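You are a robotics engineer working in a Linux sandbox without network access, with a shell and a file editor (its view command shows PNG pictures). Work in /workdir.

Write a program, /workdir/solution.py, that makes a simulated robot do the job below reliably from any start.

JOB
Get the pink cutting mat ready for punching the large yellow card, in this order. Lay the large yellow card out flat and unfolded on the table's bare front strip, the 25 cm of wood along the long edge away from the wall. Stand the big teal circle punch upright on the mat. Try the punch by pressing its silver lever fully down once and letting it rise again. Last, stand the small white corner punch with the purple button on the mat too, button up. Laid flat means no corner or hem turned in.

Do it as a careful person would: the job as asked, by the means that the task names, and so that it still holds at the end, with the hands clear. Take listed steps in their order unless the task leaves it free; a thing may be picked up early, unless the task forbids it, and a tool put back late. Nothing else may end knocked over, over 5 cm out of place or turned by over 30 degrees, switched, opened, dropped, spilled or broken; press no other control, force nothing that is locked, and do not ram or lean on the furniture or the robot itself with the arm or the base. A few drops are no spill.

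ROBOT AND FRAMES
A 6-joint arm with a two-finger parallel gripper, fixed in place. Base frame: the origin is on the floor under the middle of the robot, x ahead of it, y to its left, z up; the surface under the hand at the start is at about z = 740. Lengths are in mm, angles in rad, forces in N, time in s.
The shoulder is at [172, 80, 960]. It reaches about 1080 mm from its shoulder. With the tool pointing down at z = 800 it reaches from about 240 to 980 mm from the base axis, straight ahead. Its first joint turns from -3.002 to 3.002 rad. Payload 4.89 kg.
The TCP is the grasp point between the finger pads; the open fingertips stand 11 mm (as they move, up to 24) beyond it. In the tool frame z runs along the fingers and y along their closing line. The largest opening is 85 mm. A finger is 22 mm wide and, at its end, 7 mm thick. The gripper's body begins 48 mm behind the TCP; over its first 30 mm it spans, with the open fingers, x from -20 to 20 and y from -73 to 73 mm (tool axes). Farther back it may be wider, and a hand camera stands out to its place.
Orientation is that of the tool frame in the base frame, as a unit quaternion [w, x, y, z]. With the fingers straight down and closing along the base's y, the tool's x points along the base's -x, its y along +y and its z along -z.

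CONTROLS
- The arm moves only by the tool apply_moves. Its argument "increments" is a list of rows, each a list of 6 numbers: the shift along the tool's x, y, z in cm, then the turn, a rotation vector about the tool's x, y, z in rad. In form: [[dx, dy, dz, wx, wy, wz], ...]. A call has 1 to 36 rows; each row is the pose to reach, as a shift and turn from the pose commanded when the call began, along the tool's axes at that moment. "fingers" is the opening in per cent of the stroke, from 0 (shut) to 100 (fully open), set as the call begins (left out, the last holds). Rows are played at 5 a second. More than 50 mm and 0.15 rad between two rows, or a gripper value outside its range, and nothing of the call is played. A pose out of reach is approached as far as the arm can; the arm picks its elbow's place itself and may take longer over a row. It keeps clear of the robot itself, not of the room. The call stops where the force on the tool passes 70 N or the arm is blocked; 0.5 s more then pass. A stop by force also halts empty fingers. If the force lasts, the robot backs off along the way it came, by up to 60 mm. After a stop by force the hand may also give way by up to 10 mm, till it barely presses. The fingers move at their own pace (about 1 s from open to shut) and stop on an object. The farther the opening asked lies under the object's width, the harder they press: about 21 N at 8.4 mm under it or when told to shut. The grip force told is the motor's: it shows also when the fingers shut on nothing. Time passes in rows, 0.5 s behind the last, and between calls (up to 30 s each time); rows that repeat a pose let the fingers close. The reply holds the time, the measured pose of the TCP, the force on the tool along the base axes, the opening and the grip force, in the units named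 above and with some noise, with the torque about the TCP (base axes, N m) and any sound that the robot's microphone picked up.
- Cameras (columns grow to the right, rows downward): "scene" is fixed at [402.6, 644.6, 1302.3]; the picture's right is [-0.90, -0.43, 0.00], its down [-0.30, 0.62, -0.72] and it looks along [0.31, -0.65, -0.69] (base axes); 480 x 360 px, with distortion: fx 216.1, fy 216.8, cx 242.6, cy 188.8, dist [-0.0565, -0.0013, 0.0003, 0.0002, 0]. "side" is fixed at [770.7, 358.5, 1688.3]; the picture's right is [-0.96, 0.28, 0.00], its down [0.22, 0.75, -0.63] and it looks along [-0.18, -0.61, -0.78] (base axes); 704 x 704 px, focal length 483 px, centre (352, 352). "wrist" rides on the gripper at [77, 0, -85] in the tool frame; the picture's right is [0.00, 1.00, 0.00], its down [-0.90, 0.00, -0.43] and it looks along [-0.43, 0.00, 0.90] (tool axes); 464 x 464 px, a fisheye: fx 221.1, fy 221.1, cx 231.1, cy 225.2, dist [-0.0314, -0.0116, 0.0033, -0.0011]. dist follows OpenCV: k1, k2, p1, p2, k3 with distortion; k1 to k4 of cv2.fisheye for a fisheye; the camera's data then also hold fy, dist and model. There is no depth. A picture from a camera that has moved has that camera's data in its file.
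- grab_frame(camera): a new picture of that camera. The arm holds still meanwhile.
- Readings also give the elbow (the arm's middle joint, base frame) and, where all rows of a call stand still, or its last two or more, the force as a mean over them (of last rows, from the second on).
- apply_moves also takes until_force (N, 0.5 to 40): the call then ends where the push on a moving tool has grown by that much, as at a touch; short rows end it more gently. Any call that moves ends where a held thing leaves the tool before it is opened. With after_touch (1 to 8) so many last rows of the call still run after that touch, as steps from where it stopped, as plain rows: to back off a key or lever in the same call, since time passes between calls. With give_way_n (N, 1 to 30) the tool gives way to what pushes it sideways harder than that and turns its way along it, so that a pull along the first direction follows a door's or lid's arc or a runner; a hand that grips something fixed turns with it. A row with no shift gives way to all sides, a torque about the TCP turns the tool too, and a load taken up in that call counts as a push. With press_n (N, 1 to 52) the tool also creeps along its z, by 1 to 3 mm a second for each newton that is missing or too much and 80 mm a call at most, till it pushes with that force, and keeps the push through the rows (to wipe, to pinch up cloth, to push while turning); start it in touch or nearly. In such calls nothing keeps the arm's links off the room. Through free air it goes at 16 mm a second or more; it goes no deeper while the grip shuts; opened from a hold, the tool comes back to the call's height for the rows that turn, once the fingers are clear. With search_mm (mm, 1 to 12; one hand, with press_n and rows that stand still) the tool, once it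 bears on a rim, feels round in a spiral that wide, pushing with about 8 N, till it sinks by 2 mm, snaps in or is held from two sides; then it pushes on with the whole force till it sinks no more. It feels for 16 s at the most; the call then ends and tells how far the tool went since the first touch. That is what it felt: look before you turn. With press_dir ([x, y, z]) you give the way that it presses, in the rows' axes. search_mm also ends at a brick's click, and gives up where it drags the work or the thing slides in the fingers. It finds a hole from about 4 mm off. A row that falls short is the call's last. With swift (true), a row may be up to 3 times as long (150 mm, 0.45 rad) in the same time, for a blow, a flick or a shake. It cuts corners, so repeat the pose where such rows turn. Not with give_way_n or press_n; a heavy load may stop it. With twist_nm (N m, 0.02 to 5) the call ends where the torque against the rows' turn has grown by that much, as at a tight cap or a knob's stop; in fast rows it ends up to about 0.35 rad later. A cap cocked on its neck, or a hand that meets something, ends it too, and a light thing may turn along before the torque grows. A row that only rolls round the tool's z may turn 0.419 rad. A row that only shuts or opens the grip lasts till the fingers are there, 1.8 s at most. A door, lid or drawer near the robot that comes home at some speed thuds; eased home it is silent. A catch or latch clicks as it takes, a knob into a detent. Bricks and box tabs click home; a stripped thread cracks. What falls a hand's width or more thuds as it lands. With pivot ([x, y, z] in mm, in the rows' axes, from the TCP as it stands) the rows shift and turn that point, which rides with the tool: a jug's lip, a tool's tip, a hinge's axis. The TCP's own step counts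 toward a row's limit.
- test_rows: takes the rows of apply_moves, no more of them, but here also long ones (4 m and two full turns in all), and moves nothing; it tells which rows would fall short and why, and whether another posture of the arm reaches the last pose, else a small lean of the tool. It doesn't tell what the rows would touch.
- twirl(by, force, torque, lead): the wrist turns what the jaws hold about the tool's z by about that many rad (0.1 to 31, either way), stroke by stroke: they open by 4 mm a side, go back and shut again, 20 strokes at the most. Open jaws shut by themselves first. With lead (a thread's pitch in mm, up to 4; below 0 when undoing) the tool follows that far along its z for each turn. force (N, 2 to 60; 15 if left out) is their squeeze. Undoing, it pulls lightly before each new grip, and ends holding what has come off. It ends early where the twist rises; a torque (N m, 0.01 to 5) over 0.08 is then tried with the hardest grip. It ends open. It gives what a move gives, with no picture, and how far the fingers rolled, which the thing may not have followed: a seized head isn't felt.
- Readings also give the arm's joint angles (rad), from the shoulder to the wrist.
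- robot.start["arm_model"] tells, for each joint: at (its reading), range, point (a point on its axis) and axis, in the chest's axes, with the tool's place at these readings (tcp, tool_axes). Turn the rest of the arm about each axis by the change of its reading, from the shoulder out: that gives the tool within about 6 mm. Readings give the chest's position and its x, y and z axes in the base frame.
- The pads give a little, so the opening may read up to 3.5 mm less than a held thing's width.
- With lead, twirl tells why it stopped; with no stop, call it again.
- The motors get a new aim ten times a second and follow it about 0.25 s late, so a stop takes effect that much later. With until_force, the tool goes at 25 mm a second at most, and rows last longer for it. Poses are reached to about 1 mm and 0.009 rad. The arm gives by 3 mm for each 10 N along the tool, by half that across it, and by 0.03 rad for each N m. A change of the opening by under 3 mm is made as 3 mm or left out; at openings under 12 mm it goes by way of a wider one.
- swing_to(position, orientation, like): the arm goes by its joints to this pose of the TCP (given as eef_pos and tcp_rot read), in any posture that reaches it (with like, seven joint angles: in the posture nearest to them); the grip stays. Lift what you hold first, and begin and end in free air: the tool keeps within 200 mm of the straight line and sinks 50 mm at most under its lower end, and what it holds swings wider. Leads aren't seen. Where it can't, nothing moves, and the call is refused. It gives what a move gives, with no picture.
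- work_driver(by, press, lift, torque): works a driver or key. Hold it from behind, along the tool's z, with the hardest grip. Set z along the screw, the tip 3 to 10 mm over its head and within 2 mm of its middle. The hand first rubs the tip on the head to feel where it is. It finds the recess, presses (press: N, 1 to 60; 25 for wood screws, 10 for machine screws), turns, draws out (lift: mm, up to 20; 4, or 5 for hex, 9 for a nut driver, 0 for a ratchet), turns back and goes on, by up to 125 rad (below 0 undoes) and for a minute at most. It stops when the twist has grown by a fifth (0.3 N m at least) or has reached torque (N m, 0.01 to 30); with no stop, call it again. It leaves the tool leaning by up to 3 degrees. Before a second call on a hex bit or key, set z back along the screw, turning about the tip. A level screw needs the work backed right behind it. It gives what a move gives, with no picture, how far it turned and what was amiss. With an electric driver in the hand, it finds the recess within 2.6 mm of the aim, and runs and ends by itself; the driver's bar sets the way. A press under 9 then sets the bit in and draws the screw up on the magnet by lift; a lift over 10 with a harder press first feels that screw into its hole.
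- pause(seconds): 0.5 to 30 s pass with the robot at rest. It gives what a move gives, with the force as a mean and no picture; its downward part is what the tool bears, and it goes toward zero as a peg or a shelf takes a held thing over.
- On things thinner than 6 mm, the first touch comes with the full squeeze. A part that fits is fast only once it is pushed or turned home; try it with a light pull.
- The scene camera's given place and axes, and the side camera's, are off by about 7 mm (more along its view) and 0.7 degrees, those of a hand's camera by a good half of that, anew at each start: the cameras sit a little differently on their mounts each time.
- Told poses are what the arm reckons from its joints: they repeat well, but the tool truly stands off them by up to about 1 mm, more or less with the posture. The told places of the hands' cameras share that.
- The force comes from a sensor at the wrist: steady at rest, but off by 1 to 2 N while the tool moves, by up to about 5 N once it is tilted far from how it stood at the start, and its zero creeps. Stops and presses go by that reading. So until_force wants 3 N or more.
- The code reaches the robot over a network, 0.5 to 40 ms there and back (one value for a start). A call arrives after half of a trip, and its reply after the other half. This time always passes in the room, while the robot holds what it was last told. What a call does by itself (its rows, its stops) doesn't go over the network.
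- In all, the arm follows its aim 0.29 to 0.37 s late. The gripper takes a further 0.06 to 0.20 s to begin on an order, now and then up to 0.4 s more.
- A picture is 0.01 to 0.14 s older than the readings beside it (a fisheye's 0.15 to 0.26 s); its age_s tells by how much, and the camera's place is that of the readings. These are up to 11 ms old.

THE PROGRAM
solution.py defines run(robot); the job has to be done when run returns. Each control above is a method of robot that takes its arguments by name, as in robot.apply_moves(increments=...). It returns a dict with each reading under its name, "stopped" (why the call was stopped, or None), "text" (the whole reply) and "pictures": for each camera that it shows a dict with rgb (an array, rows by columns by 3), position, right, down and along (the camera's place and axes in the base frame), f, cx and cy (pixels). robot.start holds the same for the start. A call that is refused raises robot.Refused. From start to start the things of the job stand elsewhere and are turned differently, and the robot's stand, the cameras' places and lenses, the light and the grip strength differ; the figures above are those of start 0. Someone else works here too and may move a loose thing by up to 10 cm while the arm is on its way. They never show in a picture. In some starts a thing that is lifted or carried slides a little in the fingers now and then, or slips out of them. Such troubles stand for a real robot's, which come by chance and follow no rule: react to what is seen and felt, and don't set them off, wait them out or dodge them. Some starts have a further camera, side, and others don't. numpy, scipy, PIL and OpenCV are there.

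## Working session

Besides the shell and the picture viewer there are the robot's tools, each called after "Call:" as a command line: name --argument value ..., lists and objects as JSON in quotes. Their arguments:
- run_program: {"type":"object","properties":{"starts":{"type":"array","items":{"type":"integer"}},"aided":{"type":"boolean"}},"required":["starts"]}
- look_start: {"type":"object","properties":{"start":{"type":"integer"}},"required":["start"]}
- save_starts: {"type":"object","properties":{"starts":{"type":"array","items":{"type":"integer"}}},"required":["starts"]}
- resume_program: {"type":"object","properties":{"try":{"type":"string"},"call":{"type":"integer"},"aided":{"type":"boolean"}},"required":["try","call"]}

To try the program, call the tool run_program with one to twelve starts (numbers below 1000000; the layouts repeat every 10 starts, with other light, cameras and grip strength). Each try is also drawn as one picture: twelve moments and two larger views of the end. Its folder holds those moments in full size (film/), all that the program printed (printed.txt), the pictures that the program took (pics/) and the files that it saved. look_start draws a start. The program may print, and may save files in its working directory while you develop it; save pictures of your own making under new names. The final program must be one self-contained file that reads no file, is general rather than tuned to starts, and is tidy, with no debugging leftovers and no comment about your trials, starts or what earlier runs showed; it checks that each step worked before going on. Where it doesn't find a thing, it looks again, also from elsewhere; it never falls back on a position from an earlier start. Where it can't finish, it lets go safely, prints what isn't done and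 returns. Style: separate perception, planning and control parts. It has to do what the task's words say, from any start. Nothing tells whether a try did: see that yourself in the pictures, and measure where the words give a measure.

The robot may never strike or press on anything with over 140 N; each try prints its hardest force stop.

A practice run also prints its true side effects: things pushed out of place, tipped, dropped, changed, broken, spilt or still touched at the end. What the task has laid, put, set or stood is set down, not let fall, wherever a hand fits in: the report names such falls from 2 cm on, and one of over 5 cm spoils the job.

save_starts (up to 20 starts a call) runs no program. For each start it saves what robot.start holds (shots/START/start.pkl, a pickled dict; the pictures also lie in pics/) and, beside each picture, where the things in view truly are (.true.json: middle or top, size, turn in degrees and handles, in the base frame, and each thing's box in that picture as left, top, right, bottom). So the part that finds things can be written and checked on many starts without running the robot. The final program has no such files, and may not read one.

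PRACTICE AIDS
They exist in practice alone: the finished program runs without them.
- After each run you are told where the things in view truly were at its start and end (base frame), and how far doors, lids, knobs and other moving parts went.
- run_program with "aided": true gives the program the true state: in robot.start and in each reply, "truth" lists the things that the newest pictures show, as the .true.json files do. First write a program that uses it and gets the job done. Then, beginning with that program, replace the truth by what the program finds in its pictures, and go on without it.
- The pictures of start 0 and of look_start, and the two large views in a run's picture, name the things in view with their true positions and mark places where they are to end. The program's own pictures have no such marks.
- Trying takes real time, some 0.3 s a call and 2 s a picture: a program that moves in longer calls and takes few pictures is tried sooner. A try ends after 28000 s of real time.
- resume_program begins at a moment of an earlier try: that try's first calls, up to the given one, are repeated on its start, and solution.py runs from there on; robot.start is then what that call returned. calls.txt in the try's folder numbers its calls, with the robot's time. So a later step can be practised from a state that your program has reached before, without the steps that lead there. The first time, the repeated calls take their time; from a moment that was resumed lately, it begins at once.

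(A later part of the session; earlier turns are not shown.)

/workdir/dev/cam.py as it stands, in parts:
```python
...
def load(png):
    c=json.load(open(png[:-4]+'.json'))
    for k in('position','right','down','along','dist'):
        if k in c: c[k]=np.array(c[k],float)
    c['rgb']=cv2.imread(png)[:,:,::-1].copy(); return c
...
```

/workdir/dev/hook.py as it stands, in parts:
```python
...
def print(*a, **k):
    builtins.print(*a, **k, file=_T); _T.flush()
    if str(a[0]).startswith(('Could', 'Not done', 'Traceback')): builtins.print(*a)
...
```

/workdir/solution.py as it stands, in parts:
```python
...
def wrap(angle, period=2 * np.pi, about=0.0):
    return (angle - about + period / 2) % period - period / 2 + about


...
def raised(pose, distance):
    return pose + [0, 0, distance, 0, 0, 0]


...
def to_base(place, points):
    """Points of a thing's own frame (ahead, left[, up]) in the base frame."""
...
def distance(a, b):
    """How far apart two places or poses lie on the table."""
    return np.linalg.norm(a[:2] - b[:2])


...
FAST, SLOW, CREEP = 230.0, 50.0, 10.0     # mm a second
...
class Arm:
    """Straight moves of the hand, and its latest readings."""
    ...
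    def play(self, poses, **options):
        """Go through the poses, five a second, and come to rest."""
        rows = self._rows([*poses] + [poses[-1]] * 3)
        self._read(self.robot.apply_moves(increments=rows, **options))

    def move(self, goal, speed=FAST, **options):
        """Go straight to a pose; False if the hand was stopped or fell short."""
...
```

```bash
cd /workdir && cat src/f_job.py dev/hook.py; cat dev/x1.py
```

```text
# ----------------------------------------------------------------------------
# The job
# ----------------------------------------------------------------------------

class Hold:
    """How a thing is picked up."""

    def __init__(self, shape, grasps, opening, gaps, weight, lift):
        self.shape, self.grasps, self.opening = shape, grasps, opening
        self.gaps, self.weight, self.lift = gaps, weight, lift

    def grips(self, arm):
        return self.gaps[0] < arm.gap < self.gaps[1]

    def bears(self, arm, unladen):
        return self.grips(arm) and arm.load - unladen > self.weight - 4


CIRCLE_PUNCH_HOLD = Hold(CIRCLE_PUNCH, circle_punch_grasps, opening=75, gaps=(20, 38), weight=13.5, lift=32)
CORNER_PUNCH_HOLD = Hold(CORNER_PUNCH, corner_punch_grasps, opening=100, gaps=(47, 60), weight=2.0, lift=19)
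STAND_OFFS = (110, 55, 0)


def persist(done, attempt, complaint):
    """Repeat an attempt until a fresh look shows that it has worked."""
    for _ in range(TRIES):
        attempt()
        if done():
            return
    raise Trouble(complaint)


class Job:
    def __init__(self, robot):
        self.arm = Arm(robot)
        self.scout = Scout(self.arm)
        self.edge = None
        self.unladen = None         # the hand's load without the thing that it holds
        self.strip_cleared = False

    # Reaching and carrying

    def approach(self, shape, choices, opening):
        """Bring the fingers to a thing, looking on the way in; gives its place and their pose."""
        arm, place = self.arm, self.scout.locate(shape)
        arm.grip(opening)
        for _ in range(TRIES):
            pose = next((pose for pose in choices(place) if arm.can_reach(
                [backed(pose, STAND_OFFS[0]), pose, raised(pose, 35)])), None)
            if pose is None:
                raise Trouble(f"the {shape.name} is out of reach")
            arm.travel(backed(pose, STAND_OFFS[0]))
            for stand_off in STAND_OFFS:
                arrived = stand_off == STAND_OFFS[0] or arm.move(backed(pose, stand_off), 25.0, until_force=TOUCH)
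                seen = self.scout.spot(shape, [self.scout.look()])
                if not arrived or seen is None or distance(seen, place) + 60 * abs(seen[2] - place[2]) > 12:
                    break
                if stand_off == 0:
                    return place, pose
                place, pose = seen, carried(pose, place, seen)
            arm.move(backed(pose, STAND_OFFS[0]), SLOW)
            place = self.scout.locate(shape) if seen is None else seen
        raise Trouble(f"the fingers don't get to the {shape.name}")

    def relocate(self, hold, way):
        """Carry a thing low over the table along a way, or as far as it stays in the fingers."""
        arm = self.arm
        place, pose = self.approach(hold.shape, hold.grasps, hold.opening)
        places = way(place, pose)
        self.unladen = arm.weigh()
        arm.grip(0)
        if hold.grips(arm):
            aloft = raised(pose, hold.lift)
            arm.move(aloft, 25.0)
            self.carry(hold, [carried(aloft, place, goal) * [1, 1, 1, 1, 1, 0] for goal in places])
            self.scout.last_seen[hold.shape] = carried_place(place, pose, arm.pose)
            if hold.grips(arm):
                arm.lower(pose[2] - 4, self.unladen)
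        self.unladen = None
        arm.grip(hold.opening)
        arm.move(backed(arm.pose, STAND_OFFS[0]), SLOW)

    def carry(self, hold, poses):
        arm = self.arm
        for goal in poses:
            for stage in np.linspace(arm.pose, goal, int(distance(arm.pose, goal) / 70) + 2)[1:]:
                if not hold.bears(arm, self.unladen) or not arm.move(stage, 25.0, until_force=6):
                    return

    # The card

    def lay_card(self):
        persist(self.card_is_laid, self.slide_card, "it doesn't get onto the strip")

    def card_is_laid(self):
        return lies_on_strip(self.scout.locate(CARD), self.edge)

    def slide_card(self):
        arm, scout = self.arm, self.scout
        views = scout.survey()
        mat = scout.spot(MAT, views)
        if mat is None:
            mat = scout.locate(MAT)
        if self.edge is None:
            self.edge = scout.front_edge(views, mat)
        surveyed = scout.last_seen.get(CARD)
        card, pose = self.approach(CARD, card_touches, 100)
        clutter = Clutter(views, mat, card if surveyed is None else surveyed)
        room, way = next(((room, way) for room, way in card_ways(card, self.edge, mat, clutter)
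                          if arm.can_reach([carried(pose, card, place) for place in way])), (0, None))
        if room < LEAST_ROOM and not self.strip_cleared:
            self.strip_cleared = True
            self.relocate(CORNER_PUNCH_HOLD, lambda place, _: [spot_aside(place, self.edge, mat, clutter)])
        elif way is not None:
            self.drag_card(card, way)

    def drag_card(self, card, way):
        """Press the card lightly with both fingertips and lead it along the way while it follows."""
        arm = self.arm
        arm.play([arm.pose] * 10, press_n=5)
        pose = arm.pose
        halfway = (card + way[0]) / 2
        for place in (halfway, *way):
            arrived = arm.move(carried(pose, card, place), SLOW, press_n=5)
            seen = self.scout.spot(CARD, [self.scout.look()])
            if not arrived or seen is None or distance(seen, place) > 15:
                break
        arm.move(raised(arm.pose, 30), SLOW)

    # The circle punch

    def stand_circle_punch(self):
        persist(self.circle_punch_stands, self.carry_circle_punch, "it doesn't get onto the mat")

    def circle_punch_stands(self):
        punch = self.scout.locate(CIRCLE_PUNCH)
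        return stands_on_mat(punch, CIRCLE_PUNCH_SIZE, self.scout.locate(MAT))

    def carry_circle_punch(self):
        mat, clutter = self.scout.inspect_mat()
        self.relocate(CIRCLE_PUNCH_HOLD, lambda punch, pose: dogleg(
            punch, spot_for_circle_punch(pose, punch, mat, clutter), self.edge[2]))

    def try_circle_punch(self):
        arm = self.arm
        punch, _ = self.approach(CIRCLE_PUNCH, lambda place: [raised(lever_stroke(place)[0], 8)], 40)
        arm.grip(0)
        stroke = lever_stroke(punch)
        bottom = TABLE_Z + MAT_THICKNESS + on_lever(0, 0, 7, LEVER_RAISED)[2] + fingertip_reach(0)
        down = arm.push_down(stroke, bottom)
        arm.play([at_height(stroke, z) for z in np.arange(min(arm.pose[2], stroke[0, 2]), stroke[0, 2] + 5, 4)])
        arm.move(raised(stroke[0], 40), SLOW)
        arm.grip(100)
        if not down:
            raise Trouble("the lever doesn't go fully down")
        if not lever_is_up(self.scout.look_from(lookouts_over(punch)[1]), punch):
            raise Trouble("the lever hasn't risen again")

    # The corner punch

    def stand_corner_punch(self):
        persist(self.corner_punch_stands, self.carry_corner_punch, "it doesn't get onto the mat")

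    def corner_punch_stands(self):
        punch = self.scout.locate(CORNER_PUNCH)
        return stands_on_mat(punch, CORNER_PUNCH_SIZE, self.scout.locate(MAT))

    def carry_corner_punch(self):
        mat, clutter = self.scout.inspect_mat()
        self.relocate(CORNER_PUNCH_HOLD, lambda punch, _: dogleg(
            punch, spot_for_corner_punch(punch, mat, clutter), self.edge[2] + np.pi / 2))

    # The end

    def review(self):
        """Put right whatever has been moved since its step."""
        for done, step in ((self.card_is_laid, self.lay_card),
                           (self.circle_punch_stands, self.stand_circle_punch),
                           (self.corner_punch_stands, self.stand_corner_punch)):
            if not done():
                step()

    def withdraw(self):
        """Set down whatever is held, and take the hand clear of everything."""
        arm = self.arm
        if self.unladen is not None:
            arm.lower(arm.pose[2] - 40, self.unladen)
            arm.grip(100)
        if arm.pose[2] < TRAVEL_Z:
            arm.move(backed(arm.pose, TRAVEL_Z - arm.pose[2]), SLOW)


def run(robot):
    job = Job(robot)
    steps = [("lay the yellow card on the front strip", job.lay_card),
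             ("stand the circle punch on the mat", job.stand_circle_punch),
             ("try the circle punch's lever", job.try_circle_punch),
             ("stand the corner punch on the mat", job.stand_corner_punch),
             ("see that everything is still in its place", job.review)]
    for number, (name, step) in enumerate(steps):
        try:
            step()
        except (Trouble, robot.Refused) as trouble:
            print(f"Could not {name}: {trouble}.")
            print("Not done: " + "; ".join(name for name, _ in steps[number:]) + ".")
            break
    job.withdraw()


# ---- development hook ----
import pickle, time, traceback, builtins
_T = open('trace.txt', 'w')
def print(*a, **k):
    builtins.print(*a, **k, file=_T); _T.flush()
    if str(a[0]).startswith(('Could', 'Not done', 'Traceback')): builtins.print(*a)
_run, _find, _best = run, find, best_match
LOG, TRUTH, VIEWS = [], {}, []
NAMES = {'mat': ('cutting mat', 'pink cutting mat'), 'card': ('perforated card',), 'circle punch': ('circle punch',), 'corner punch': ('corner rounder',)}
def _note(rep):
    for t in rep.get('truth', []) or []:
        if t['name'] == 'perforated card' and 'corners' in t and np.mean(t['corners'], 0)[1] > 20: continue
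        TRUTH[t['name']] = t
def _true(shape, T):
    for n in NAMES[shape.name]:
        if n in T:
            t = T[n]
            if shape.name == 'card':
                c = np.array(t['corners'])[:, :2]; d = c[1] - c[0]
                if np.linalg.norm(d) > 175: d = c[2] - c[1]
                return np.array([*c.mean(0), np.arctan2(d[1], d[0])])
            if 'centre' not in t: continue
            return np.array([*t['centre'][:2], 0 if shape.name == 'mat' else np.radians(t['yaw'] + 90)])
def find(shape, views, guess=None):
    res = [_best(shape, v, guess) for v in views]
    k = int(np.argmax([r[0] for r in res])); q, p = res[k]
    t = _true(shape, views[k].truth)
    err = '' if t is None or p is None else 'err %.1f %.1f %.1f' % (*to_own(t, p), np.degrees(wrap(p[2] - t[2], shape.period)))
    print('   find %-12s v%d q%.2f %s %s' % (shape.name, views[k].n, q, None if p is None else np.r_[p[:2], np.degrees(p[2])].round(1), err))
    LOG.append(('find', shape.name, [v.n for v in views], guess, q, p))
    return p if q > LEAST_LIKENESS else None
class Spy:
    def __init__(s, r): s.r = r; s.start = r.start; s.Refused = r.Refused; s.n = 0; _note(r.start)
    def __getattr__(s, name):
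        f = getattr(s.r, name)
        def call(**kw):
            rep = f(**kw); s.n += 1; _note(rep)
            if name in ('apply_moves', 'pause'):
                extra = {k: v for k, v in kw.items() if k != 'increments'}
                odd = [k for k in rep if k not in ('stopped', 'text', 'clock', 'eef_pos', 'tcp_rot', 'force', 'torque', 'finger_gap', 'finger_force', 'joint angles', 'elbow', "joints allow a turn about the tool's z of", 'mean force', 'pictures', 'truth', 'chest position', 'chest axes', 'mean torque') and not k.startswith('stopped in')]
                if extra or rep['stopped'] or odd:
                    print(s.n, 't%.0f' % rep['clock'], name[:5], extra, rep['eef_pos'], 'F', rep.get('mean force', rep['force']), 'T', rep['torque'], 'gap', rep['finger_gap'], (rep['stopped'] or '')[:90], {k: rep[k] for k in odd} or '')
            elif name == 'test_rows' and 'would fall short' in rep: print(s.n, 'test_rows', str(rep['would fall short'])[:150])
            return rep
        return call
_look = Scout.look
def look(self):
    v = _look(self); v.n = len(VIEWS); v.truth = dict(TRUTH)
    VIEWS.append(dict(pic=v.picture, pose=self.arm.pose, gap=self.arm.gap, truth=v.truth, call=self.arm.robot.n)); return v
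Scout.look = look
def _traced(name, show=lambda r: r):
    f = globals()[name]
    def g(*a, **k):
        r = f(*a, **k); print('  ', name, show(r)); LOG.append((name, r)); return r
    globals()[name] = g
np.set_printoptions(precision=2, suppress=True, linewidth=200)
for _n in ('calibrate_mount', 'find_front_edge', 'spot_aside', 'spot_for_circle_punch', 'spot_for_corner_punch', 'lever_is_up'): _traced(_n)
_traced('card_ways', lambda r: r[0])
def _step(name):
    f = getattr(Job, name)
    def g(self, *a, **k):
        print('==', name, 'call', self.arm.robot.n); r = f(self, *a, **k)
        if r is not None: print('  ->', name, r)
        return r
    setattr(Job, name, g)
for _n in ('slide_card', 'drag_card', 'approach', 'carry_circle_punch', 'try_circle_punch', 'carry_corner_punch', 'review', 'card_is_laid', 'circle_punch_stands', 'corner_punch_stands'): _step(_n)
_play = Arm.play
_push = Arm.push_down
def push_down(self, stroke, bottom):
    tr = []
    def play(s, poses, **o): _play(s, poses, **o); tr.append((round(s.pose[2], 1), round(-s.load, 1)))
    Arm.play = play
    try: r = _push(self, stroke, bottom)
    finally: Arm.play = _play
    print('   push', r, 'bottom', bottom, [(float(a), float(b)) for a, b in tr]); return r
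Arm.push_down = push_down
def run(robot):
    t = time.process_time()
    try: _run(Spy(robot))
    except Exception: traceback.print_exc(); print(traceback.format_exc())
    print('cpu %.0f s, views %d' % (time.process_time() - t, len(VIEWS)))
    pickle.dump(dict(views=VIEWS, log=LOG), open('log.pkl', 'wb'))

def corners(rep):
    for t in rep['truth']:
        if t['name']=='perforated card' and np.mean(t['corners'],0)[1]<20: return np.mean(t['corners'],0)[:2].round(1).tolist(), t.get('top_z')
def run(robot):
    arm=Arm(robot); card=np.array([643,-254,-0.0392]); out=[]
    for n,d in enumerate([(0,3),(0,9),(0,3),(0,9),(0,3),(0,9),(4,3),(8,3),(12,3),(4,9),(8,9),(12,9)]):
        p=np.array([*to_base(card,d),759,card[2],0,0]); arm.move(p,60); f0=arm.load
        arm.move(raised(p,-3.5),10); tr=[]
        while f0-arm.load<2.5 and arm.pose[2]>753.0:
            rep=robot.apply_moves(increments=[[0,0,0.05,0,0,0]]*3); arm._read(rep); tr.append((round(float(arm.pose[2]),1),round(f0-arm.load,1),corners(rep)[1]))
        y=to_own(card,arm.pose)
        if n<2: robot.grab_frame(camera='wrist')
        rep=robot.apply_moves(increments=[[0,0,-0.7,0,0,0]]*3); arm._read(rep); c2=corners(rep); print(y.round(1),tr,c2)
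        if c2[1]>748 or distance(np.array(c2[0]),card)>5: break
        card[:2]=c2[0]
```

```bash
cd /workdir && python3 - <<'E'
import json,glob
t=json.load(open(sorted(glob.glob('shots/3/*wrist*.true.json')+glob.glob('shots/3/pics/*wrist*.true.json'))[0]))
t=t if isinstance(t,list) else t.get('things',t)
for x in t:
    if 'card' in x['name']: print(x)
E
for r in 011 012 013 014; do echo == $r; cat runs/${r}_start3/printed.txt | cut -c1-260; done; sed -n 1,200p runs/010_start3/trace.txt | cut -c1-200 | sed -n 30,70p
```

```text
{'name': 'perforated card', 'centre': [643.0, -254.0, 744.0], 'corners': [[722.0, -157.0, 742.0], [572.0, -151.0, 742.0], [564.0, -351.0, 742.0], [714.0, -357.0, 742.0]], 'top_z': 745.0, 'own_corners': [[572.0, -151.0, 742.0], [564.0, -351.0, 742.0], [714.0, -357.0, 742.0], [722.0, -157.0, 742.0]], 'lies_open': 1.0, 'box': [56, 150, 126, 214]}
{'name': 'perforated card', 'centre': [545.0, 185.0, 742.0], 'corners': [[623.0, 88.0, 740.0], [617.0, 287.0, 740.0], [467.0, 282.0, 740.0], [474.0, 82.0, 740.0]], 'top_z': 742.0, 'own_corners': [[467.0, 282.0, 740.0], [474.0, 82.0, 740.0], [623.0, 88.0, 740.0], [617.0, 287.0, 740.0]], 'lies_open': 1.0, 'box': [208, 99, 309, 171]}
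{'name': 'postcard', 'centre': [705.0, 170.0, 740.0], 'corners': [[766.0, 235.0, 740.0], [667.0, 251.0, 740.0], [644.0, 105.0, 742.0], [743.0, 89.0, 740.0]], 'top_z': 742.0, 'own_corners': [[667.0, 251.0, 740.0], [644.0, 105.0, 742.0], [743.0, 89.0, 740.0], [766.0, 235.0, 740.0]], 'lies_open': 1.0, 'box': [216, 178, 285, 227]}
== 011
5 [(753.0, 0.4), (752.7, 2.1), (752.7, 2.6), (752.7, 4.9), (752.7, 5.3)] 85.3 ([742.0, 742.0, 742.0, 742.0], array([ 643., -254.]), 745.0)
  up ([742.0, 763.0, 752.0, 745.0], array([ 642.2, -253.5]), 782.0)
10 [(753.7, 7.2), (753.7, 7.3), (753.7, 7.3), (753.4, 9.5), (753.5, 10.0)] 85.5 ([742.0, 742.0, 742.0, 758.0], array([ 643.5, -255.2]), 763.0)
  up ([742.0, 763.0, 750.0, 767.0], array([ 642.8, -254.2]), 782.0)
15 [(753.3, 11.9), (753.3, 12.0), (753.3, 14.1), (753.3, 14.1), (753.2, 16.3)] 85.5 ([742.0, 742.0, 742.0, 749.0], array([ 643.8, -255.8]), 764.0)
  up ([742.0, 760.0, 748.0, 753.0], array([ 642., -254.]), 779.0)
22 [(753.1, 18.8), (753.1, 18.8), (753.0, 20.7), (753.0, 20.7), (753.0, 23.3)] 86.1 ([742.0, 742.0, 742.0, 754.0], array([ 644.2, -255.8]), 764.0)
  up ([742.0, 757.0, 745.0, 754.0], array([ 642.8, -254.2]), 776.0)
30 [(751.8, 28.5), (751.8, 27.9), (751.8, 29.7), (751.8, 29.6), (751.7, 32.0)] 87.3 ([742.0, 742.0, 742.0, 747.0], array([ 643.5, -258.2]), 771.0)
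  up ([742.0, 746.0, 744.0, 746.0], array([ 641. , -255.2]), 771.0)
== 012
(0, 3) [(754.1, 0.2), (753.1, 0.2)] ([643.0, -254.0], 745.0) ([643.0, -254.0], 745.0)
(0, 6) [(753.5, 0.1), (752.8, 1.0)] ([643.0, -254.0], 745.0) ([643.0, -253.2], 745.0)
(0, 9) [(753.8, 2.2), (753.7, 4.3)] ([644.0, -253.0], 744.0) ([643.8, -253.0], 745.0)
(0, 12) [(754.0, 2.5), (754.0, 4.7)] ([644.0, -253.0], 744.0) ([644.0, -253.0], 745.0)
(0, 15) [(753.6, -0.3), (752.9, 0.3)] ([644.0, -253.0], 745.0) ([272.8, -202.5], 743.0)
(0, 18) [(753.9, -0.3), (752.9, -0.2)] ([272.8, -202.5], 743.0) ([272.8, -202.5], 743.0)
(0, 21) [(753.2, -0.4), (752.3, -0.2)] ([272.5, -202.5], 743.0) ([272.8, -202.5], 743.0)
(0, 24) [(753.3, 0.0), (752.4, 0.1)] ([272.5, -202.5], 743.0) ([272.8, -202.5], 743.0)
(8, 24) [(754.1, 0.0), (753.0, -0.0)] ([272.8, -202.5], 742.0) ([272.8, -202.5], 743.0)
(16, 24) [(754.4, -0.0), (753.1, -0.3)] ([272.5, -202.5], 743.0) ([272.8, -202.5], 743.0)
(8, 12) [(753.4, -0.1), (752.5, -0.1)] ([272.8, -202.5], 743.0) ([272.8, -202.5], 743.0)
(16, 12) [(753.3, -0.2), (752.2, 0.0)] ([272.8, -202.5], 742.0) ([272.8, -202.5], 743.0)
(8, 0) [(753.2, 0.0), (752.2, 0.2)] ([272.5, -202.5], 743.0) ([272.8, -202.5], 743.0)
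(0, -3) [(753.2, -0.1), (752.3, -0.2)] ([272.5, -202.5], 743.0) ([272.8, -202.5], 743.0)
(0, -6) [(754.4, 0.1), (753.0, -0.0)] ([272.8, -202.5], 743.0) ([272.8, -202.5], 743.0)
(0, 1) [(753.3, -0.0), (752.3, -0.1)] ([272.5, -202.5], 743.0) ([272.8, -202.5], 743.0)
(0, 0) [(753.2, -0.2), (752.2, -0.1)] ([272.5, -202.5], 743.0) ([272.8, -202.5], 743.0)
(0, -1) [(753.3, -0.1), (752.0, -0.0)] ([272.5, -202.5], 743.0) ([272.8, -202.5], 743.0)
== 013
-95.8 (752.7, 0.6) ([643.0, -254.0], 745.0)
-93.1 (753.0, 1.2) ([643.0, -254.0], 745.0)
-89.7 (753.2, -0.0) ([642.0, -254.0], 745.0)
-86.6 (754.1, 2.0) ([642.5, -253.2], 745.0)
-83.1 (753.2, 0.1) ([642.5, -253.5], 745.0)
-81.0 (753.0, 1.0) ([642.5, -253.5], 745.0)
-78.1 (752.7, 0.9) ([642.0, -253.5], 745.0)
-75.1 (753.7, 1.6) ([642.5, -253.8], 745.0)
-72.0 (753.1, 1.8) ([642.5, -253.8], 745.0)
-68.3 (753.8, 2.5) ([642.0, -253.0], 745.0)
-66.1 (753.3, 2.4) ([642.5, -252.5], 745.0)
-62.6 (753.6, 2.1) ([648.2, -216.2], 745.0)
== 014
[0.5 2.8] [(754.6, 0.2, 744.0), (754.6, 0.2, 744.0), (754.1, 1.1, 744.0), (754.1, 1.5, 744.0), (753.8, 2.5, 744.0)] ([642.5, -253.8], 745.0)
[-0.2  9.6] [(755.1, 0.1, 744.0), (755.1, 0.1, 744.0), (754.1, 0.2, 744.0), (754.2, 0.4, 744.0), (753.9, 2.2, 744.0), (753.9, 2.7, 744.0)] ([642.8, -254.0], 745.0)
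[0.3 3.1] [(754.3, 0.3, 745.0), (754.3, 0.4, 745.0), (753.3, 0.3, 745.0), (753.3, 0.3, 745.0), (753.0, 1.7, 745.0)] ([644.5, -253.8], 745.0)
[0.2 8.7] [(755.7, 0.0, 745.0), (754.7, 0.2, 744.0), (754.7, 0.1, 744.0), (754.0, 1.3, 744.0), (753.9, 2.6, 744.0)] ([644.5, -253.8], 745.0)
[0.1 2.7] [(755.4, 0.3, 744.0), (754.4, 0.5, 744.0), (754.4, 0.5, 744.0), (753.9, 1.6, 744.0), (753.9, 2.9, 744.0)] ([644.5, -253.5], 745.0)
[0.7 9.1] [(755.5, 0.2, 745.0), (754.7, 0.3, 745.0), (754.7, 0.4, 745.0), (753.7, 0.2, 745.0), (753.7, 0.2, 745.0), (753.0, 0.7, 745.0)] ([644.5, -253.5], 745.0)
[4.  2.8] [(754.9, 0.2, 745.0), (755.0, 0.2, 745.0), (753.8, 0.0, 745.0), (753.8, 0.0, 745.0), (753.3, -0.2, 745.0), (753.3, -0.2, 745.0), (753.1, 1.8, 745.0), (753.1, 2.2, 745.0), (753.0, 4.9, 745.0)] ([645.0, -255.2], 745.0)
[7.9 2.8] [(754.7, 0.4, 744.0), (754.8, 0.4, 744.0), (754.0, 1.1, 744.0), (754.0, 1.2, 744.0), (753.9, 2.7, 744.0)] ([645.0, -255.2], 745.0)
[12.8  3.3] [(755.4, 0.2, 744.0), (755.4, 0.2, 744.0), (754.3, 0.3, 744.0), (753.9, 1.3, 744.0), (753.9, 2.0, 744.0), (753.8, 2.6, 744.0)] ([645.0, -254.2], 745.0)
[3.4 8.6] [(754.7, -0.3, 744.0), (754.8, -0.3, 744.0), (754.2, 0.8, 744.0), (754.2, 1.0, 744.0), (754.2, 2.2, 744.0), (754.0, 4.1, 744.0)] ([645.0, -254.0], 745.0)
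[8.1 8.2] [(754.3, 0.3, 744.0), (754.4, 0.3, 744.0), (754.0, 1.8, 744.0), (754.0, 2.2, 744.0), (754.0, 3.1, 744.0)] ([645.5, -254.0], 745.0)
[12.1  8.8] [(755.1, 0.3, 745.0), (755.1, 0.3, 745.0), (754.2, 0.4, 745.0), (754.2, 0.4, 745.0), (753.1, 0.6, 745.0), (753.1, 0.7, 745.0), (752.9, 2.6, 745.0)] ([646.0, -255.2], 745.0)
36 t64 apply {'fingers': 0} [342.4, -338.0, 772.5] F [-0.13, 0.33, 0.9] T [-0.03, 0.01, -0.03] gap 51.9  
38 t70 apply {'until_force': 6} [328.6, -404.7, 790.7] F [-0.04, 0.14, -1.5] T [-0.05, -0.02, -0.02] gap 51.9  
39 t74 apply {'until_force': 6} [313.4, -470.7, 790.6] F [-0.12, 0.47, -1.5] T [-0.1, 0.02, -0.01] gap 51.9  
40 t78 apply {'until_force': 6} [299.6, -537.1, 791.2] F [0.02, 0.29, -1.41] T [-0.02, 0.03, -0.02] gap 51.9  
41 t82 apply {'until_force': 6} [285.2, -603.2, 791.2] F [0.06, 0.46, -1.43] T [-0.08, 0.04, -0.01] gap 51.9  
42 t86 apply {'until_force': 4.0} [285.2, -603.5, 772.6] F [0.3, 0.1, 0.7] T [0.01, 0.04, -0.01] gap 51.9 stopped in row 13: the force on the tool changed by as much as was asked; the commanded po 
43 t87 pause {'seconds': 0.5} [285.2, -603.5, 772.6] F [0.42, -0.05, 0.76] T [0.03, 0.08, 0.0] gap 51.9  
44 t90 apply {'fingers': 100} [285.2, -603.5, 772.6] F [0.2, 0.15, 0.48] T [0.0, 0.03, -0.01] gap 85.3  
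== card_is_laid call 45
   find card         v13 q0.95 [ 642.2 -254.4   -2.4] err 0.8 0.4 -0.1
  -> card_is_laid False
== slide_card call 48
   find mat          v14 q0.87 [ 650.2 -251.3   -0.1] err 0.2 -1.3 -0.1
   find card         v15 q0.96 [ 641.9 -254.4   -1.9] err 1.0 0.5 0.3
   find circle punch v15 q0.77 [967.5 -66.7  92. ] err -1.8 -2.5 0.0
   find corner punch v17 q0.77 [ 306.  -600.2 -171.7] err 1.2 1.0 0.3
   find mat          v14 q0.87 [ 650.2 -251.3   -0.1] err 0.2 -1.3 -0.1
== approach call 58
   find card         v19 q0.95 [ 641.7 -254.7   -2.2] err 1.3 0.7 0.1
61 t124 apply {'fingers': 100} [641.5, -254.2, 989.3] F [-0.29, 0.22, 0.1] T [-0.02, -0.04, -0.03] gap 85.3  
   find card         v20 q0.97 [ 642.2 -254.8   -2.5] err 0.8 0.9 -0.3
66 t131 apply {'until_force': 4.0} [641.8, -254.9, 815.1] F [-0.25, 0.31, 0.68] T [-0.05, 0.0, 0.0] gap 85.3  
   find card         v21 q0.98 [ 643.2 -255.    -2.5] err -0.2 1.0 -0.3
68 t135 apply {'until_force': 4.0} [643.0, -255.0, 759.3] F [-0.23, 0.26, 0.43] T [-0.06, -0.02, 0.0] gap 85.3  
   find card         v22 q0.99 [ 642.7 -254.    -2.5] err 0.3 0.0 -0.3
  -> approach (array([ 643.16, -255.01,   -0.04]), array([ 643.16, -255.01,  760.  ,   -0.04,    0.  ,    0.  ]))
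   card_ways (np.float32(64.0), [array([ 355.  , -251.28,    0.  ]), array([ 305.  , -251.28,    0.  ])])
== drag_card call 70
71 t139 apply {'press_n': 5} [643.3, -255.2, 752.8] F [-1.22, 0.2, 3.75] T [0.09, -0.04, 0.12] gap 85.3  
72 t144 apply {'press_n': 5} [499.7, -253.6, 753.4] F [1.21, 0.34, 5.15] T [0.13, 0.01, -0.1] gap 86.1  
   find card         v23 q0.83 [ 500.7 -255.5    1.9] err -0.5 2.5 2.7
74 t148 apply {'press_n': 5} [355.3, -252.4, 751.7] F [1.18, 0.75, 5.55] T [0.11, 0.05, -0.04] gap 86.1  
   find card         v24 q0.75 [ 355.9 -255.     3.6] err 0.1 3.5 2.5
76 t151 apply {'press_n': 5} [304.9, -251.6, 751.7] F [1.25, 0.43, 5.3] T [0.07, 0.0, -0.05] gap 86.1  
   find card         v25 q0.78 [ 305.1 -253.9    0.7] err 0.2 3.1 -0.5
== card_is_laid call 78
   find card         v26 q0.59 [ 381.4 -232.4   48.8] err -23.1 -66.6 89.8
  -> card_is_laid False
== slide_card call 81
   find mat          v28 q0.76 [ 727.7 -250.     0.4] err 77.7 0.0 0.4
   find card         v31 q0.71 [ 469.7 -160.6   42.7] err 12.1 -186.9 1.0
```

```bash
cd /workdir && cat > dev/x1.py <<'E'

def corners(rep):
    for t in rep['truth']:
        if t['name']=='perforated card' and np.mean(t['corners'],0)[1]<20: return np.mean(t['corners'],0)[:2].round(1).tolist(), t.get('top_z')
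def run(robot):
    arm=Arm(robot); card=np.array([643,-254,-0.0392]); out={}
    last=[None]
    rd=arm._read
    def _read(rep): last[0]=rep; rd(rep)
    arm._read=_read
    for n in range(10):
      for H,v,wait in ((759,8,0),(759,8,5),(775,16,0),(775,16,5),(790,60,0),(790,60,5)):
        p=np.array([*to_base(card,(0,3)),H,card[2],0,0]); arm.move(p,60)
        if wait: arm._read(robot.pause(seconds=wait))
        arm.move(raised(p,754.4-H),v)
        z=arm.pose[2]; c1=corners(last[0])
        arm.move(raised(arm.pose,8),20); c2=corners(last[0])
        out.setdefault((H,v,wait),[]).append((round(float(z),1),int(c1[1])))
        if c2[1]>748 or distance(np.array(c2[0]),card)>5: print('moved',H,v,wait,c1,c2); break
        card[:2]=c2[0]
      else: continue
      break
    for k in out: print(k,out[k])
E
cat src/[a-e]_*.py dev/x1.py > solution.py
```

```text
(no output)
```

Call:
resume_program --try "010_start3" --call 70 --aided true

```text
start 3: the program ran to its end; ended at 619 s after 196 calls; force stops 0; side effects: none; picture: runs/015_start3/film.png
truly, at the start (base frame, mm): perforated card middle [643.0, -254.0, 744.0], its own corners [[572.0, -151.0, 742.0], [564.0, -351.0, 742.0], [714.0, -357.0, 742.0], [722.0, -157.0, 742.0]], 100% lying open; table front strip top [310.0, -250.0, 740.0], turned -90.0 degrees; circle punch middle [965.0, -65.0, 781.0], turned 2.0 degrees; pink cutting mat top [650.0, -250.0, 742.0], turned -90.0 degrees; circle punch lever middle [964.0, -41.0, 850.0], turned to -0.0 degrees (shut 0.0, open 24.0); corner rounder middle [363.0, -334.0, 755.0], turned 98.0 degrees; perforated card middle [545.0, 185.0, 742.0], its own corners [[467.0, 282.0, 740.0], [474.0, 82.0, 740.0], [623.0, 88.0, 740.0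], [617.0, 287.0, 740.0]], 100% lying open; postcard middle [705.0, 170.0, 740.0], its own corners [[667.0, 251.0, 740.0], [644.0, 105.0, 742.0], [743.0, 89.0, 740.0], [766.0, 235.0, 740.0]], 100% lying open; steel ruler middle [651.0, -79.0, 742.0], turned 179.0 degrees
truly, at the end (base frame, mm): perforated card middle [650.0, -248.0, 744.0], its own corners [[568.0, -154.0, 742.0], [582.0, -353.0, 742.0], [731.0, -343.0, 742.0], [718.0, -143.0, 742.0]], 100% lying open; table front strip top [310.0, -250.0, 740.0], turned -90.0 degrees; circle punch middle [965.0, -65.0, 781.0], turned 2.0 degrees; pink cutting mat top [650.0, -250.0, 742.0], turned -90.0 degrees; circle punch lever middle [964.0, -41.0, 850.0], turned to -0.0 degrees (shut 0.0, open 24.0); corner rounder middle [307.0, -599.0, 755.0], turned 98.0 degrees; cutting mat middle [650.0, -250.0, 741.0], turned -90.0 degrees; steel ruler middle [651.0, -79.0, 742.0], turned 179.0 degrees; paper strip middle [550.0, -514.0, 740.0], its own corners [[452.0, -478.0, 740.0], [645.0, -560.0, 740.0], [649.0, -551.0, 740.0], [455.0, -469.0, 740.0]], 100% lying open; embosser upper die middle [935.0, -230.0, 767.0], slid to -0.0 (shut 0.0, open 4.0); seal embosser middle [976.0, -230.0, 774.0], turned -90.0 degrees; embosser lever middle [979.0, -230.0, 835.0], turned to -0.0 degrees (shut 0.0, open 28.0); punch drawer middle [967.0, -123.0, 748.0], slid to 0.0 (shut 0.0, open 92.0); paper scrap middle [845.0, 35.0, 741.0], its own corners [[810.0, 49.0, 740.0], [873.0, 9.0, 742.0], [880.0, 21.0, 742.0], [817.0, 61.0, 740.0]], 100% lying open; glue stick middle [655.0, -615.0, 778.0], turned -90.0 degrees; stapler arm middle [938.0, -485.0, 771.0], turned to -0.0 degrees (shut 0.0, open 10.0)
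truly, parts that move: circle punch lever turns from 0 (shut) to 24 (open) degrees: -0 at the start, -0 to -0 on the way, -0 at the end; embosser upper die slides from 0 (shut) to 4 (open) mm: -0 at the start, -0 to -0 on the way, -0 at the end; embosser lever turns from 0 (shut) to 28 (open) degrees: -0 at the start, -0 to -0 on the way, -0 at the end; punch drawer slides from 0 (shut) to 92 (open) mm: 0 at the start, 0 to 0 on the way, 0 at the end; stapler arm turns from 0 (shut) to 10 (open) degrees: -0 at the start, -0 to -0 on the way, -0 at the end
moved 759 8 5 ([643.5, -253.0], 745.0) ([649.8, -248.2], 745.0)
(759, 8, 0) [(754.6, 745), (754.9, 744), (754.4, 744), (754.8, 744), (754.7, 744), (755.4, 745), (754.4, 745), (754.6, 745), (754.6, 744), (754.9, 745)]
(759, 8, 5) [(754.8, 745), (754.6, 745), (754.4, 744), (755.0, 744), (754.7, 744), (754.4, 744), (754.0, 744), (754.6, 745), (754.0, 744), (754.1, 745)]
(775, 16, 0) [(754.5, 744), (754.2, 744), (754.6, 744), (754.4, 744), (754.4, 744), (754.6, 744), (754.6, 744), (754.5, 744), (755.1, 744)]
(775, 16, 5) [(754.5, 744), (754.8, 744), (754.8, 744), (754.8, 744), (754.5, 744), (754.7, 744), (754.6, 744), (754.3, 744), (754.8, 744)]
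(790, 60, 0) [(754.0, 744), (754.0, 744), (754.3, 744), (754.5, 744), (754.1, 744), (754.6, 744), (754.2, 744), (754.2, 744), (754.1, 744)]
(790, 60, 5) [(754.3, 744), (754.7, 744), (754.1, 744), (754.2, 744), (754.2, 744), (755.1, 744), (754.3, 744), (754.9, 744), (754.4, 744)]
```

```bash
cd /workdir && cat > dev/x1.py <<'E'

def corners(rep):
    for t in rep['truth']:
        if t['name']=='perforated card' and np.mean(t['corners'],0)[1]<20:
            c=np.array(t['own_corners'])[:,:2]; d=c[2]-c[1]
            return np.array([*c.mean(0),wrap(np.arctan2(d[1],d[0]),np.pi)]), t.get('top_z')
def run(robot):
    arm=Arm(robot); card=np.array([643,-254,-0.0392]); out={}
    last=[None]
    rd=arm._read
    def _read(rep): last[0]=rep; rd(rep)
    arm._read=_read
    rng=np.random.default_rng(0)
    arm.move(raised(arm.pose,30),60)
    for n in range(20):
      for mode in ('press','rows'):
        d=rng.uniform(-8,8,2)
        p=np.array([*to_base(card,d),790,card[2],0,0]); arm.move(p,60)
        arm._read(robot.pause(seconds=float(rng.uniform(.5,4))))
        if mode=='rows': arm.move(raised(p,754.5-790),60); arm.play([arm.pose]*5,press_n=5)
        else: arm.play([arm.pose]*20,press_n=5)
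        z=arm.pose[2]; c1=corners(last[0]); pose=arm.pose
        s=-25 if card[0]>630 else 25
        arm.move(pose+[s,0,0,0,0,0],SLOW,press_n=5)
        arm.move(raised(arm.pose,30),SLOW); c2=corners(last[0])
        out.setdefault(mode,[]).append((round(float(z),1),int(c1[1]),round(float(c2[0][0]-card[0]-s),1),round(float(c2[0][1]-card[1]),1)))
        if c2[1]>748 or distance(c2[0],card)>40: print('moved',mode,c1,c2); break
        card=c2[0]
      else: continue
      break
    for k in out: print(k,out[k])
E
cat src/[a-e]_*.py dev/x1.py > solution.py
```

```text
(no output)
```

Call:
resume_program --try "010_start3" --call 70 --aided true

```text
start 3: the program ran to its end; ended at 150 s after 6 calls; force stops 0; side effects: card is still touched; picture: runs/016_start3/film.png
truly, at the start (base frame, mm): perforated card middle [643.0, -254.0, 744.0], its own corners [[572.0, -151.0, 742.0], [564.0, -351.0, 742.0], [714.0, -357.0, 742.0], [722.0, -157.0, 742.0]], 100% lying open; table front strip top [310.0, -250.0, 740.0], turned -90.0 degrees; circle punch middle [965.0, -65.0, 781.0], turned 2.0 degrees; pink cutting mat top [650.0, -250.0, 742.0], turned -90.0 degrees; circle punch lever middle [964.0, -41.0, 850.0], turned to -0.0 degrees (shut 0.0, open 24.0); corner rounder middle [363.0, -334.0, 755.0], turned 98.0 degrees; perforated card middle [545.0, 185.0, 742.0], its own corners [[467.0, 282.0, 740.0], [474.0, 82.0, 740.0], [623.0, 88.0, 740.0], [617.0, 287.0, 740.0]], 100% lying open; postcard middle [705.0, 170.0, 740.0], its own corners [[667.0, 251.0, 740.0], [644.0, 105.0, 742.0], [743.0, 89.0, 740.0], [766.0, 235.0, 740.0]], 100% lying open; steel ruler middle [651.0, -79.0, 742.0], turned 179.0 degrees
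truly, at the end (base frame, mm): perforated card middle [617.0, -255.0, 770.0], its own corners [[545.0, -157.0, 751.0], [542.0, -353.0, 769.0], [685.0, -357.0, 772.0], [695.0, -160.0, 751.0]], 100% lying open; table front strip top [310.0, -250.0, 740.0], turned -90.0 degrees; circle punch middle [965.0, -65.0, 781.0], turned 2.0 degrees; pink cutting mat top [650.0, -250.0, 742.0], turned -90.0 degrees; circle punch lever middle [964.0, -41.0, 850.0], turned to -0.0 degrees (shut 0.0, open 24.0); corner rounder middle [307.0, -599.0, 755.0], turned 98.0 degrees; cutting mat middle [650.0, -250.0, 741.0], turned -90.0 degrees; steel ruler middle [651.0, -78.0, 742.0], turned 179.0 degrees; paper strip middle [550.0, -514.0, 740.0], its own corners [[452.0, -478.0, 740.0], [645.0, -560.0, 740.0], [649.0, -551.0, 740.0], [455.0, -469.0, 740.0]], 100% lying open; embosser upper die middle [935.0, -230.0, 767.0], slid to -0.0 (shut 0.0, open 4.0); seal embosser middle [976.0, -230.0, 774.0], turned -90.0 degrees; glue stick middle [655.0, -615.0, 778.0], turned -90.0 degrees; embosser lever middle [979.0, -230.0, 835.0], turned to -0.0 degrees (shut 0.0, open 28.0); paper scrap middle [845.0, 35.0, 741.0], its own corners [[810.0, 49.0, 740.0], [873.0, 9.0, 742.0], [880.0, 21.0, 742.0], [817.0, 61.0, 740.0]], 100% lying open; punch drawer middle [967.0, -123.0, 748.0], slid to 0.0 (shut 0.0, open 92.0); paper folding stick middle [535.0, -625.0, 743.0], turned -4.0 degrees
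truly, parts that move: circle punch lever turns from 0 (shut) to 24 (open) degrees: -0 at the start, -0 to -0 on the way, -0 at the end; embosser upper die slides from 0 (shut) to 4 (open) mm: -0 at the start, -0 to -0 on the way, -0 at the end; embosser lever turns from 0 (shut) to 28 (open) degrees: -0 at the start, -0 to -0 on the way, -0 at the end; punch drawer slides from 0 (shut) to 92 (open) mm: 0 at the start, 0 to 0 on the way, 0 at the end; stapler arm turns from 0 (shut) to 10 (open) degrees: -0 at the start, -0 to -0 on the way, -0 at the end
moved press (array([ 6.41500000e+02, -2.57250000e+02, -4.82384112e-02]), 763.0) (array([ 6.1675000e+02, -2.5675000e+02, -2.7964736e-02]), 783.0)
press [(753.2, 763, -1.2, -2.8)]
```

```bash
cd /workdir && sed -i "s/for mode in ('press','rows'):/for mode in ('rows','rows2'):/; s/if mode=='rows': arm.move(raised(p,754.5-790),60); arm.play(\[arm.pose\]\*5,press_n=5)/if mode=='rows': arm.move(raised(p,753.0-790),60); arm.play([arm.pose]*5,press_n=5)/; s/else: arm.play(\[arm.pose\]\*20,press_n=5)/else: arm.move(raised(p,753.0-790),60)/; s/round(float(z),1),int(c1\[1\])/round(float(z),1),round(f1,1),int(c1[1])/; s/z=arm.pose\[2\]; c1/z=arm.pose[2]; f1=-arm.load; c1/" dev/x1.py && cat src/[a-e]_*.py dev/x1.py > solution.py && grep -n "mode" dev/x1.py
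```

```text
16:      for mode in ('rows','rows2'):
20:        if mode=='rows': arm.move(raised(p,753.0-790),60); arm.play([arm.pose]*5,press_n=5)
26:        out.setdefault(mode,[]).append((round(float(z),1),round(f1,1),int(c1[1]),round(float(c2[0][0]-card[0]-s),1),round(float(c2[0][1]-card[1]),1)))
27:        if c2[1]>748 or distance(c2[0],card)>40: print('moved',mode,c1,c2); break
```

Call:
resume_program --try "010_start3" --call 70 --aided true

```text
start 3: the program ran to its end; ended at 608 s after 221 calls; force stops 0; side effects: none; picture: runs/017_start3/film.png
truly, at the start (base frame, mm): perforated card middle [643.0, -254.0, 744.0], its own corners [[572.0, -151.0, 742.0], [564.0, -351.0, 742.0], [714.0, -357.0, 742.0], [722.0, -157.0, 742.0]], 100% lying open; table front strip top [310.0, -250.0, 740.0], turned -90.0 degrees; circle punch middle [965.0, -65.0, 781.0], turned 2.0 degrees; pink cutting mat top [650.0, -250.0, 742.0], turned -90.0 degrees; circle punch lever middle [964.0, -41.0, 850.0], turned to -0.0 degrees (shut 0.0, open 24.0); corner rounder middle [363.0, -334.0, 755.0], turned 98.0 degrees; perforated card middle [545.0, 185.0, 742.0], its own corners [[467.0, 282.0, 740.0], [474.0, 82.0, 740.0], [623.0, 88.0, 740.0], [617.0, 287.0, 740.0]], 100% lying open; postcard middle [705.0, 170.0, 740.0], its own corners [[667.0, 251.0, 740.0], [644.0, 105.0, 742.0], [743.0, 89.0, 740.0], [766.0, 235.0, 740.0]], 100% lying open; steel ruler middle [651.0, -79.0, 742.0], turned 179.0 degrees
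truly, at the end (base frame, mm): perforated card middle [636.0, -245.0, 744.0], its own corners [[566.0, -141.0, 742.0], [556.0, -341.0, 742.0], [706.0, -348.0, 742.0], [716.0, -149.0, 742.0]], 100% lying open; table front strip top [310.0, -250.0, 740.0], turned -90.0 degrees; circle punch middle [965.0, -65.0, 781.0], turned 2.0 degrees; pink cutting mat top [650.0, -250.0, 742.0], turned -90.0 degrees; circle punch lever middle [964.0, -41.0, 850.0], turned to -0.0 degrees (shut 0.0, open 24.0); corner rounder middle [307.0, -599.0, 755.0], turned 98.0 degrees; cutting mat middle [650.0, -250.0, 741.0], turned -90.0 degrees; steel ruler middle [651.0, -79.0, 742.0], turned 179.0 degrees; paper strip middle [550.0, -514.0, 740.0], its own corners [[452.0, -478.0, 740.0], [645.0, -560.0, 740.0], [649.0, -551.0, 740.0], [455.0, -469.0, 740.0]], 100% lying open; embosser upper die middle [935.0, -230.0, 767.0], slid to -0.0 (shut 0.0, open 4.0); seal embosser middle [976.0, -230.0, 774.0], turned -90.0 degrees; paper scrap middle [845.0, 35.0, 741.0], its own corners [[810.0, 49.0, 740.0], [873.0, 9.0, 742.0], [880.0, 21.0, 742.0], [817.0, 61.0, 740.0]], 100% lying open; embosser lever middle [979.0, -230.0, 835.0], turned to -0.0 degrees (shut 0.0, open 28.0); punch drawer middle [967.0, -123.0, 748.0], slid to 0.0 (shut 0.0, open 92.0); glue stick middle [655.0, -615.0, 778.0], turned -90.0 degrees; stapler arm middle [938.0, -485.0, 771.0], turned to -0.0 degrees (shut 0.0, open 10.0)
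truly, parts that move: circle punch lever turns from 0 (shut) to 24 (open) degrees: -0 at the start, -0 to -0 on the way, -0 at the end; embosser upper die slides from 0 (shut) to 4 (open) mm: -0 at the start, -0 to -0 on the way, -0 at the end; embosser lever turns from 0 (shut) to 28 (open) degrees: -0 at the start, -0 to -0 on the way, -0 at the end; punch drawer slides from 0 (shut) to 92 (open) mm: 0 at the start, 0 to 0 on the way, 0 at the end; stapler arm turns from 0 (shut) to 10 (open) degrees: -0 at the start, -0 to -0 on the way, -0 at the end
rows [(754.0, 5.0, 744, -1.0, 1.0), (753.6, 4.7, 744, 0.0, 0.8), (753.8, 4.4, 744, 1.0, 0.0), (753.9, 4.9, 744, -0.8, 0.5), (753.8, 4.9, 744, -0.5, 0.0), (753.8, 4.7, 744, -0.2, 0.0), (753.8, 4.9, 744, -0.2, 0.5), (753.8, 4.4, 744, 0.0, 0.5), (753.7, 5.0, 744, -0.5, -0.5), (753.9, 5.2, 744, 0.8, 0.0), (753.8, 4.9, 744, -0.2, 0.2), (753.7, 4.3, 744, -0.8, 0.2), (753.6, 4.7, 744, -0.2, 0.0), (753.7, 4.9, 744, -0.2, 0.0), (753.7, 4.8, 744, 0.0, 0.0), (753.9, 4.5, 744, -0.5, 0.2), (753.8, 4.8, 744, 0.0, -0.5), (753.8, 4.6, 744, 0.0, 1.0), (753.7, 4.8, 744, -0.2, 0.0), (753.8, 4.9, 744, -0.8, 0.8)]
rows2 [(753.8, 1.6, 744, 0.0, 0.0), (753.7, 2.1, 744, -1.0, -0.2), (754.0, 1.1, 744, -0.5, 0.2), (754.1, 1.7, 744, -0.2, 0.5), (754.0, 1.9, 744, -1.2, 0.2), (754.0, 1.8, 744, 0.2, 0.0), (753.8, 2.6, 744, 0.2, 0.5), (753.8, 1.5, 744, -0.5, 0.0), (753.7, 2.5, 744, -0.5, 0.0), (753.9, 2.0, 744, -0.8, 0.2), (753.7, 2.5, 744, 0.5, 0.2), (753.8, 2.7, 744, 0.5, 0.0), (753.9, 1.5, 744, -0.8, 0.8), (753.9, 1.2, 744, 0.0, 0.5), (753.9, 1.5, 744, 0.0, 0.5), (753.7, 2.2, 744, 0.2, -0.2), (753.9, 1.0, 744, 0.8, 0.2), (753.8, 1.5, 744, 0.0, 0.0), (753.8, 2.2, 744, 0.5, 0.8), (753.9, 2.3, 744, 0.0, 0.2)]
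```

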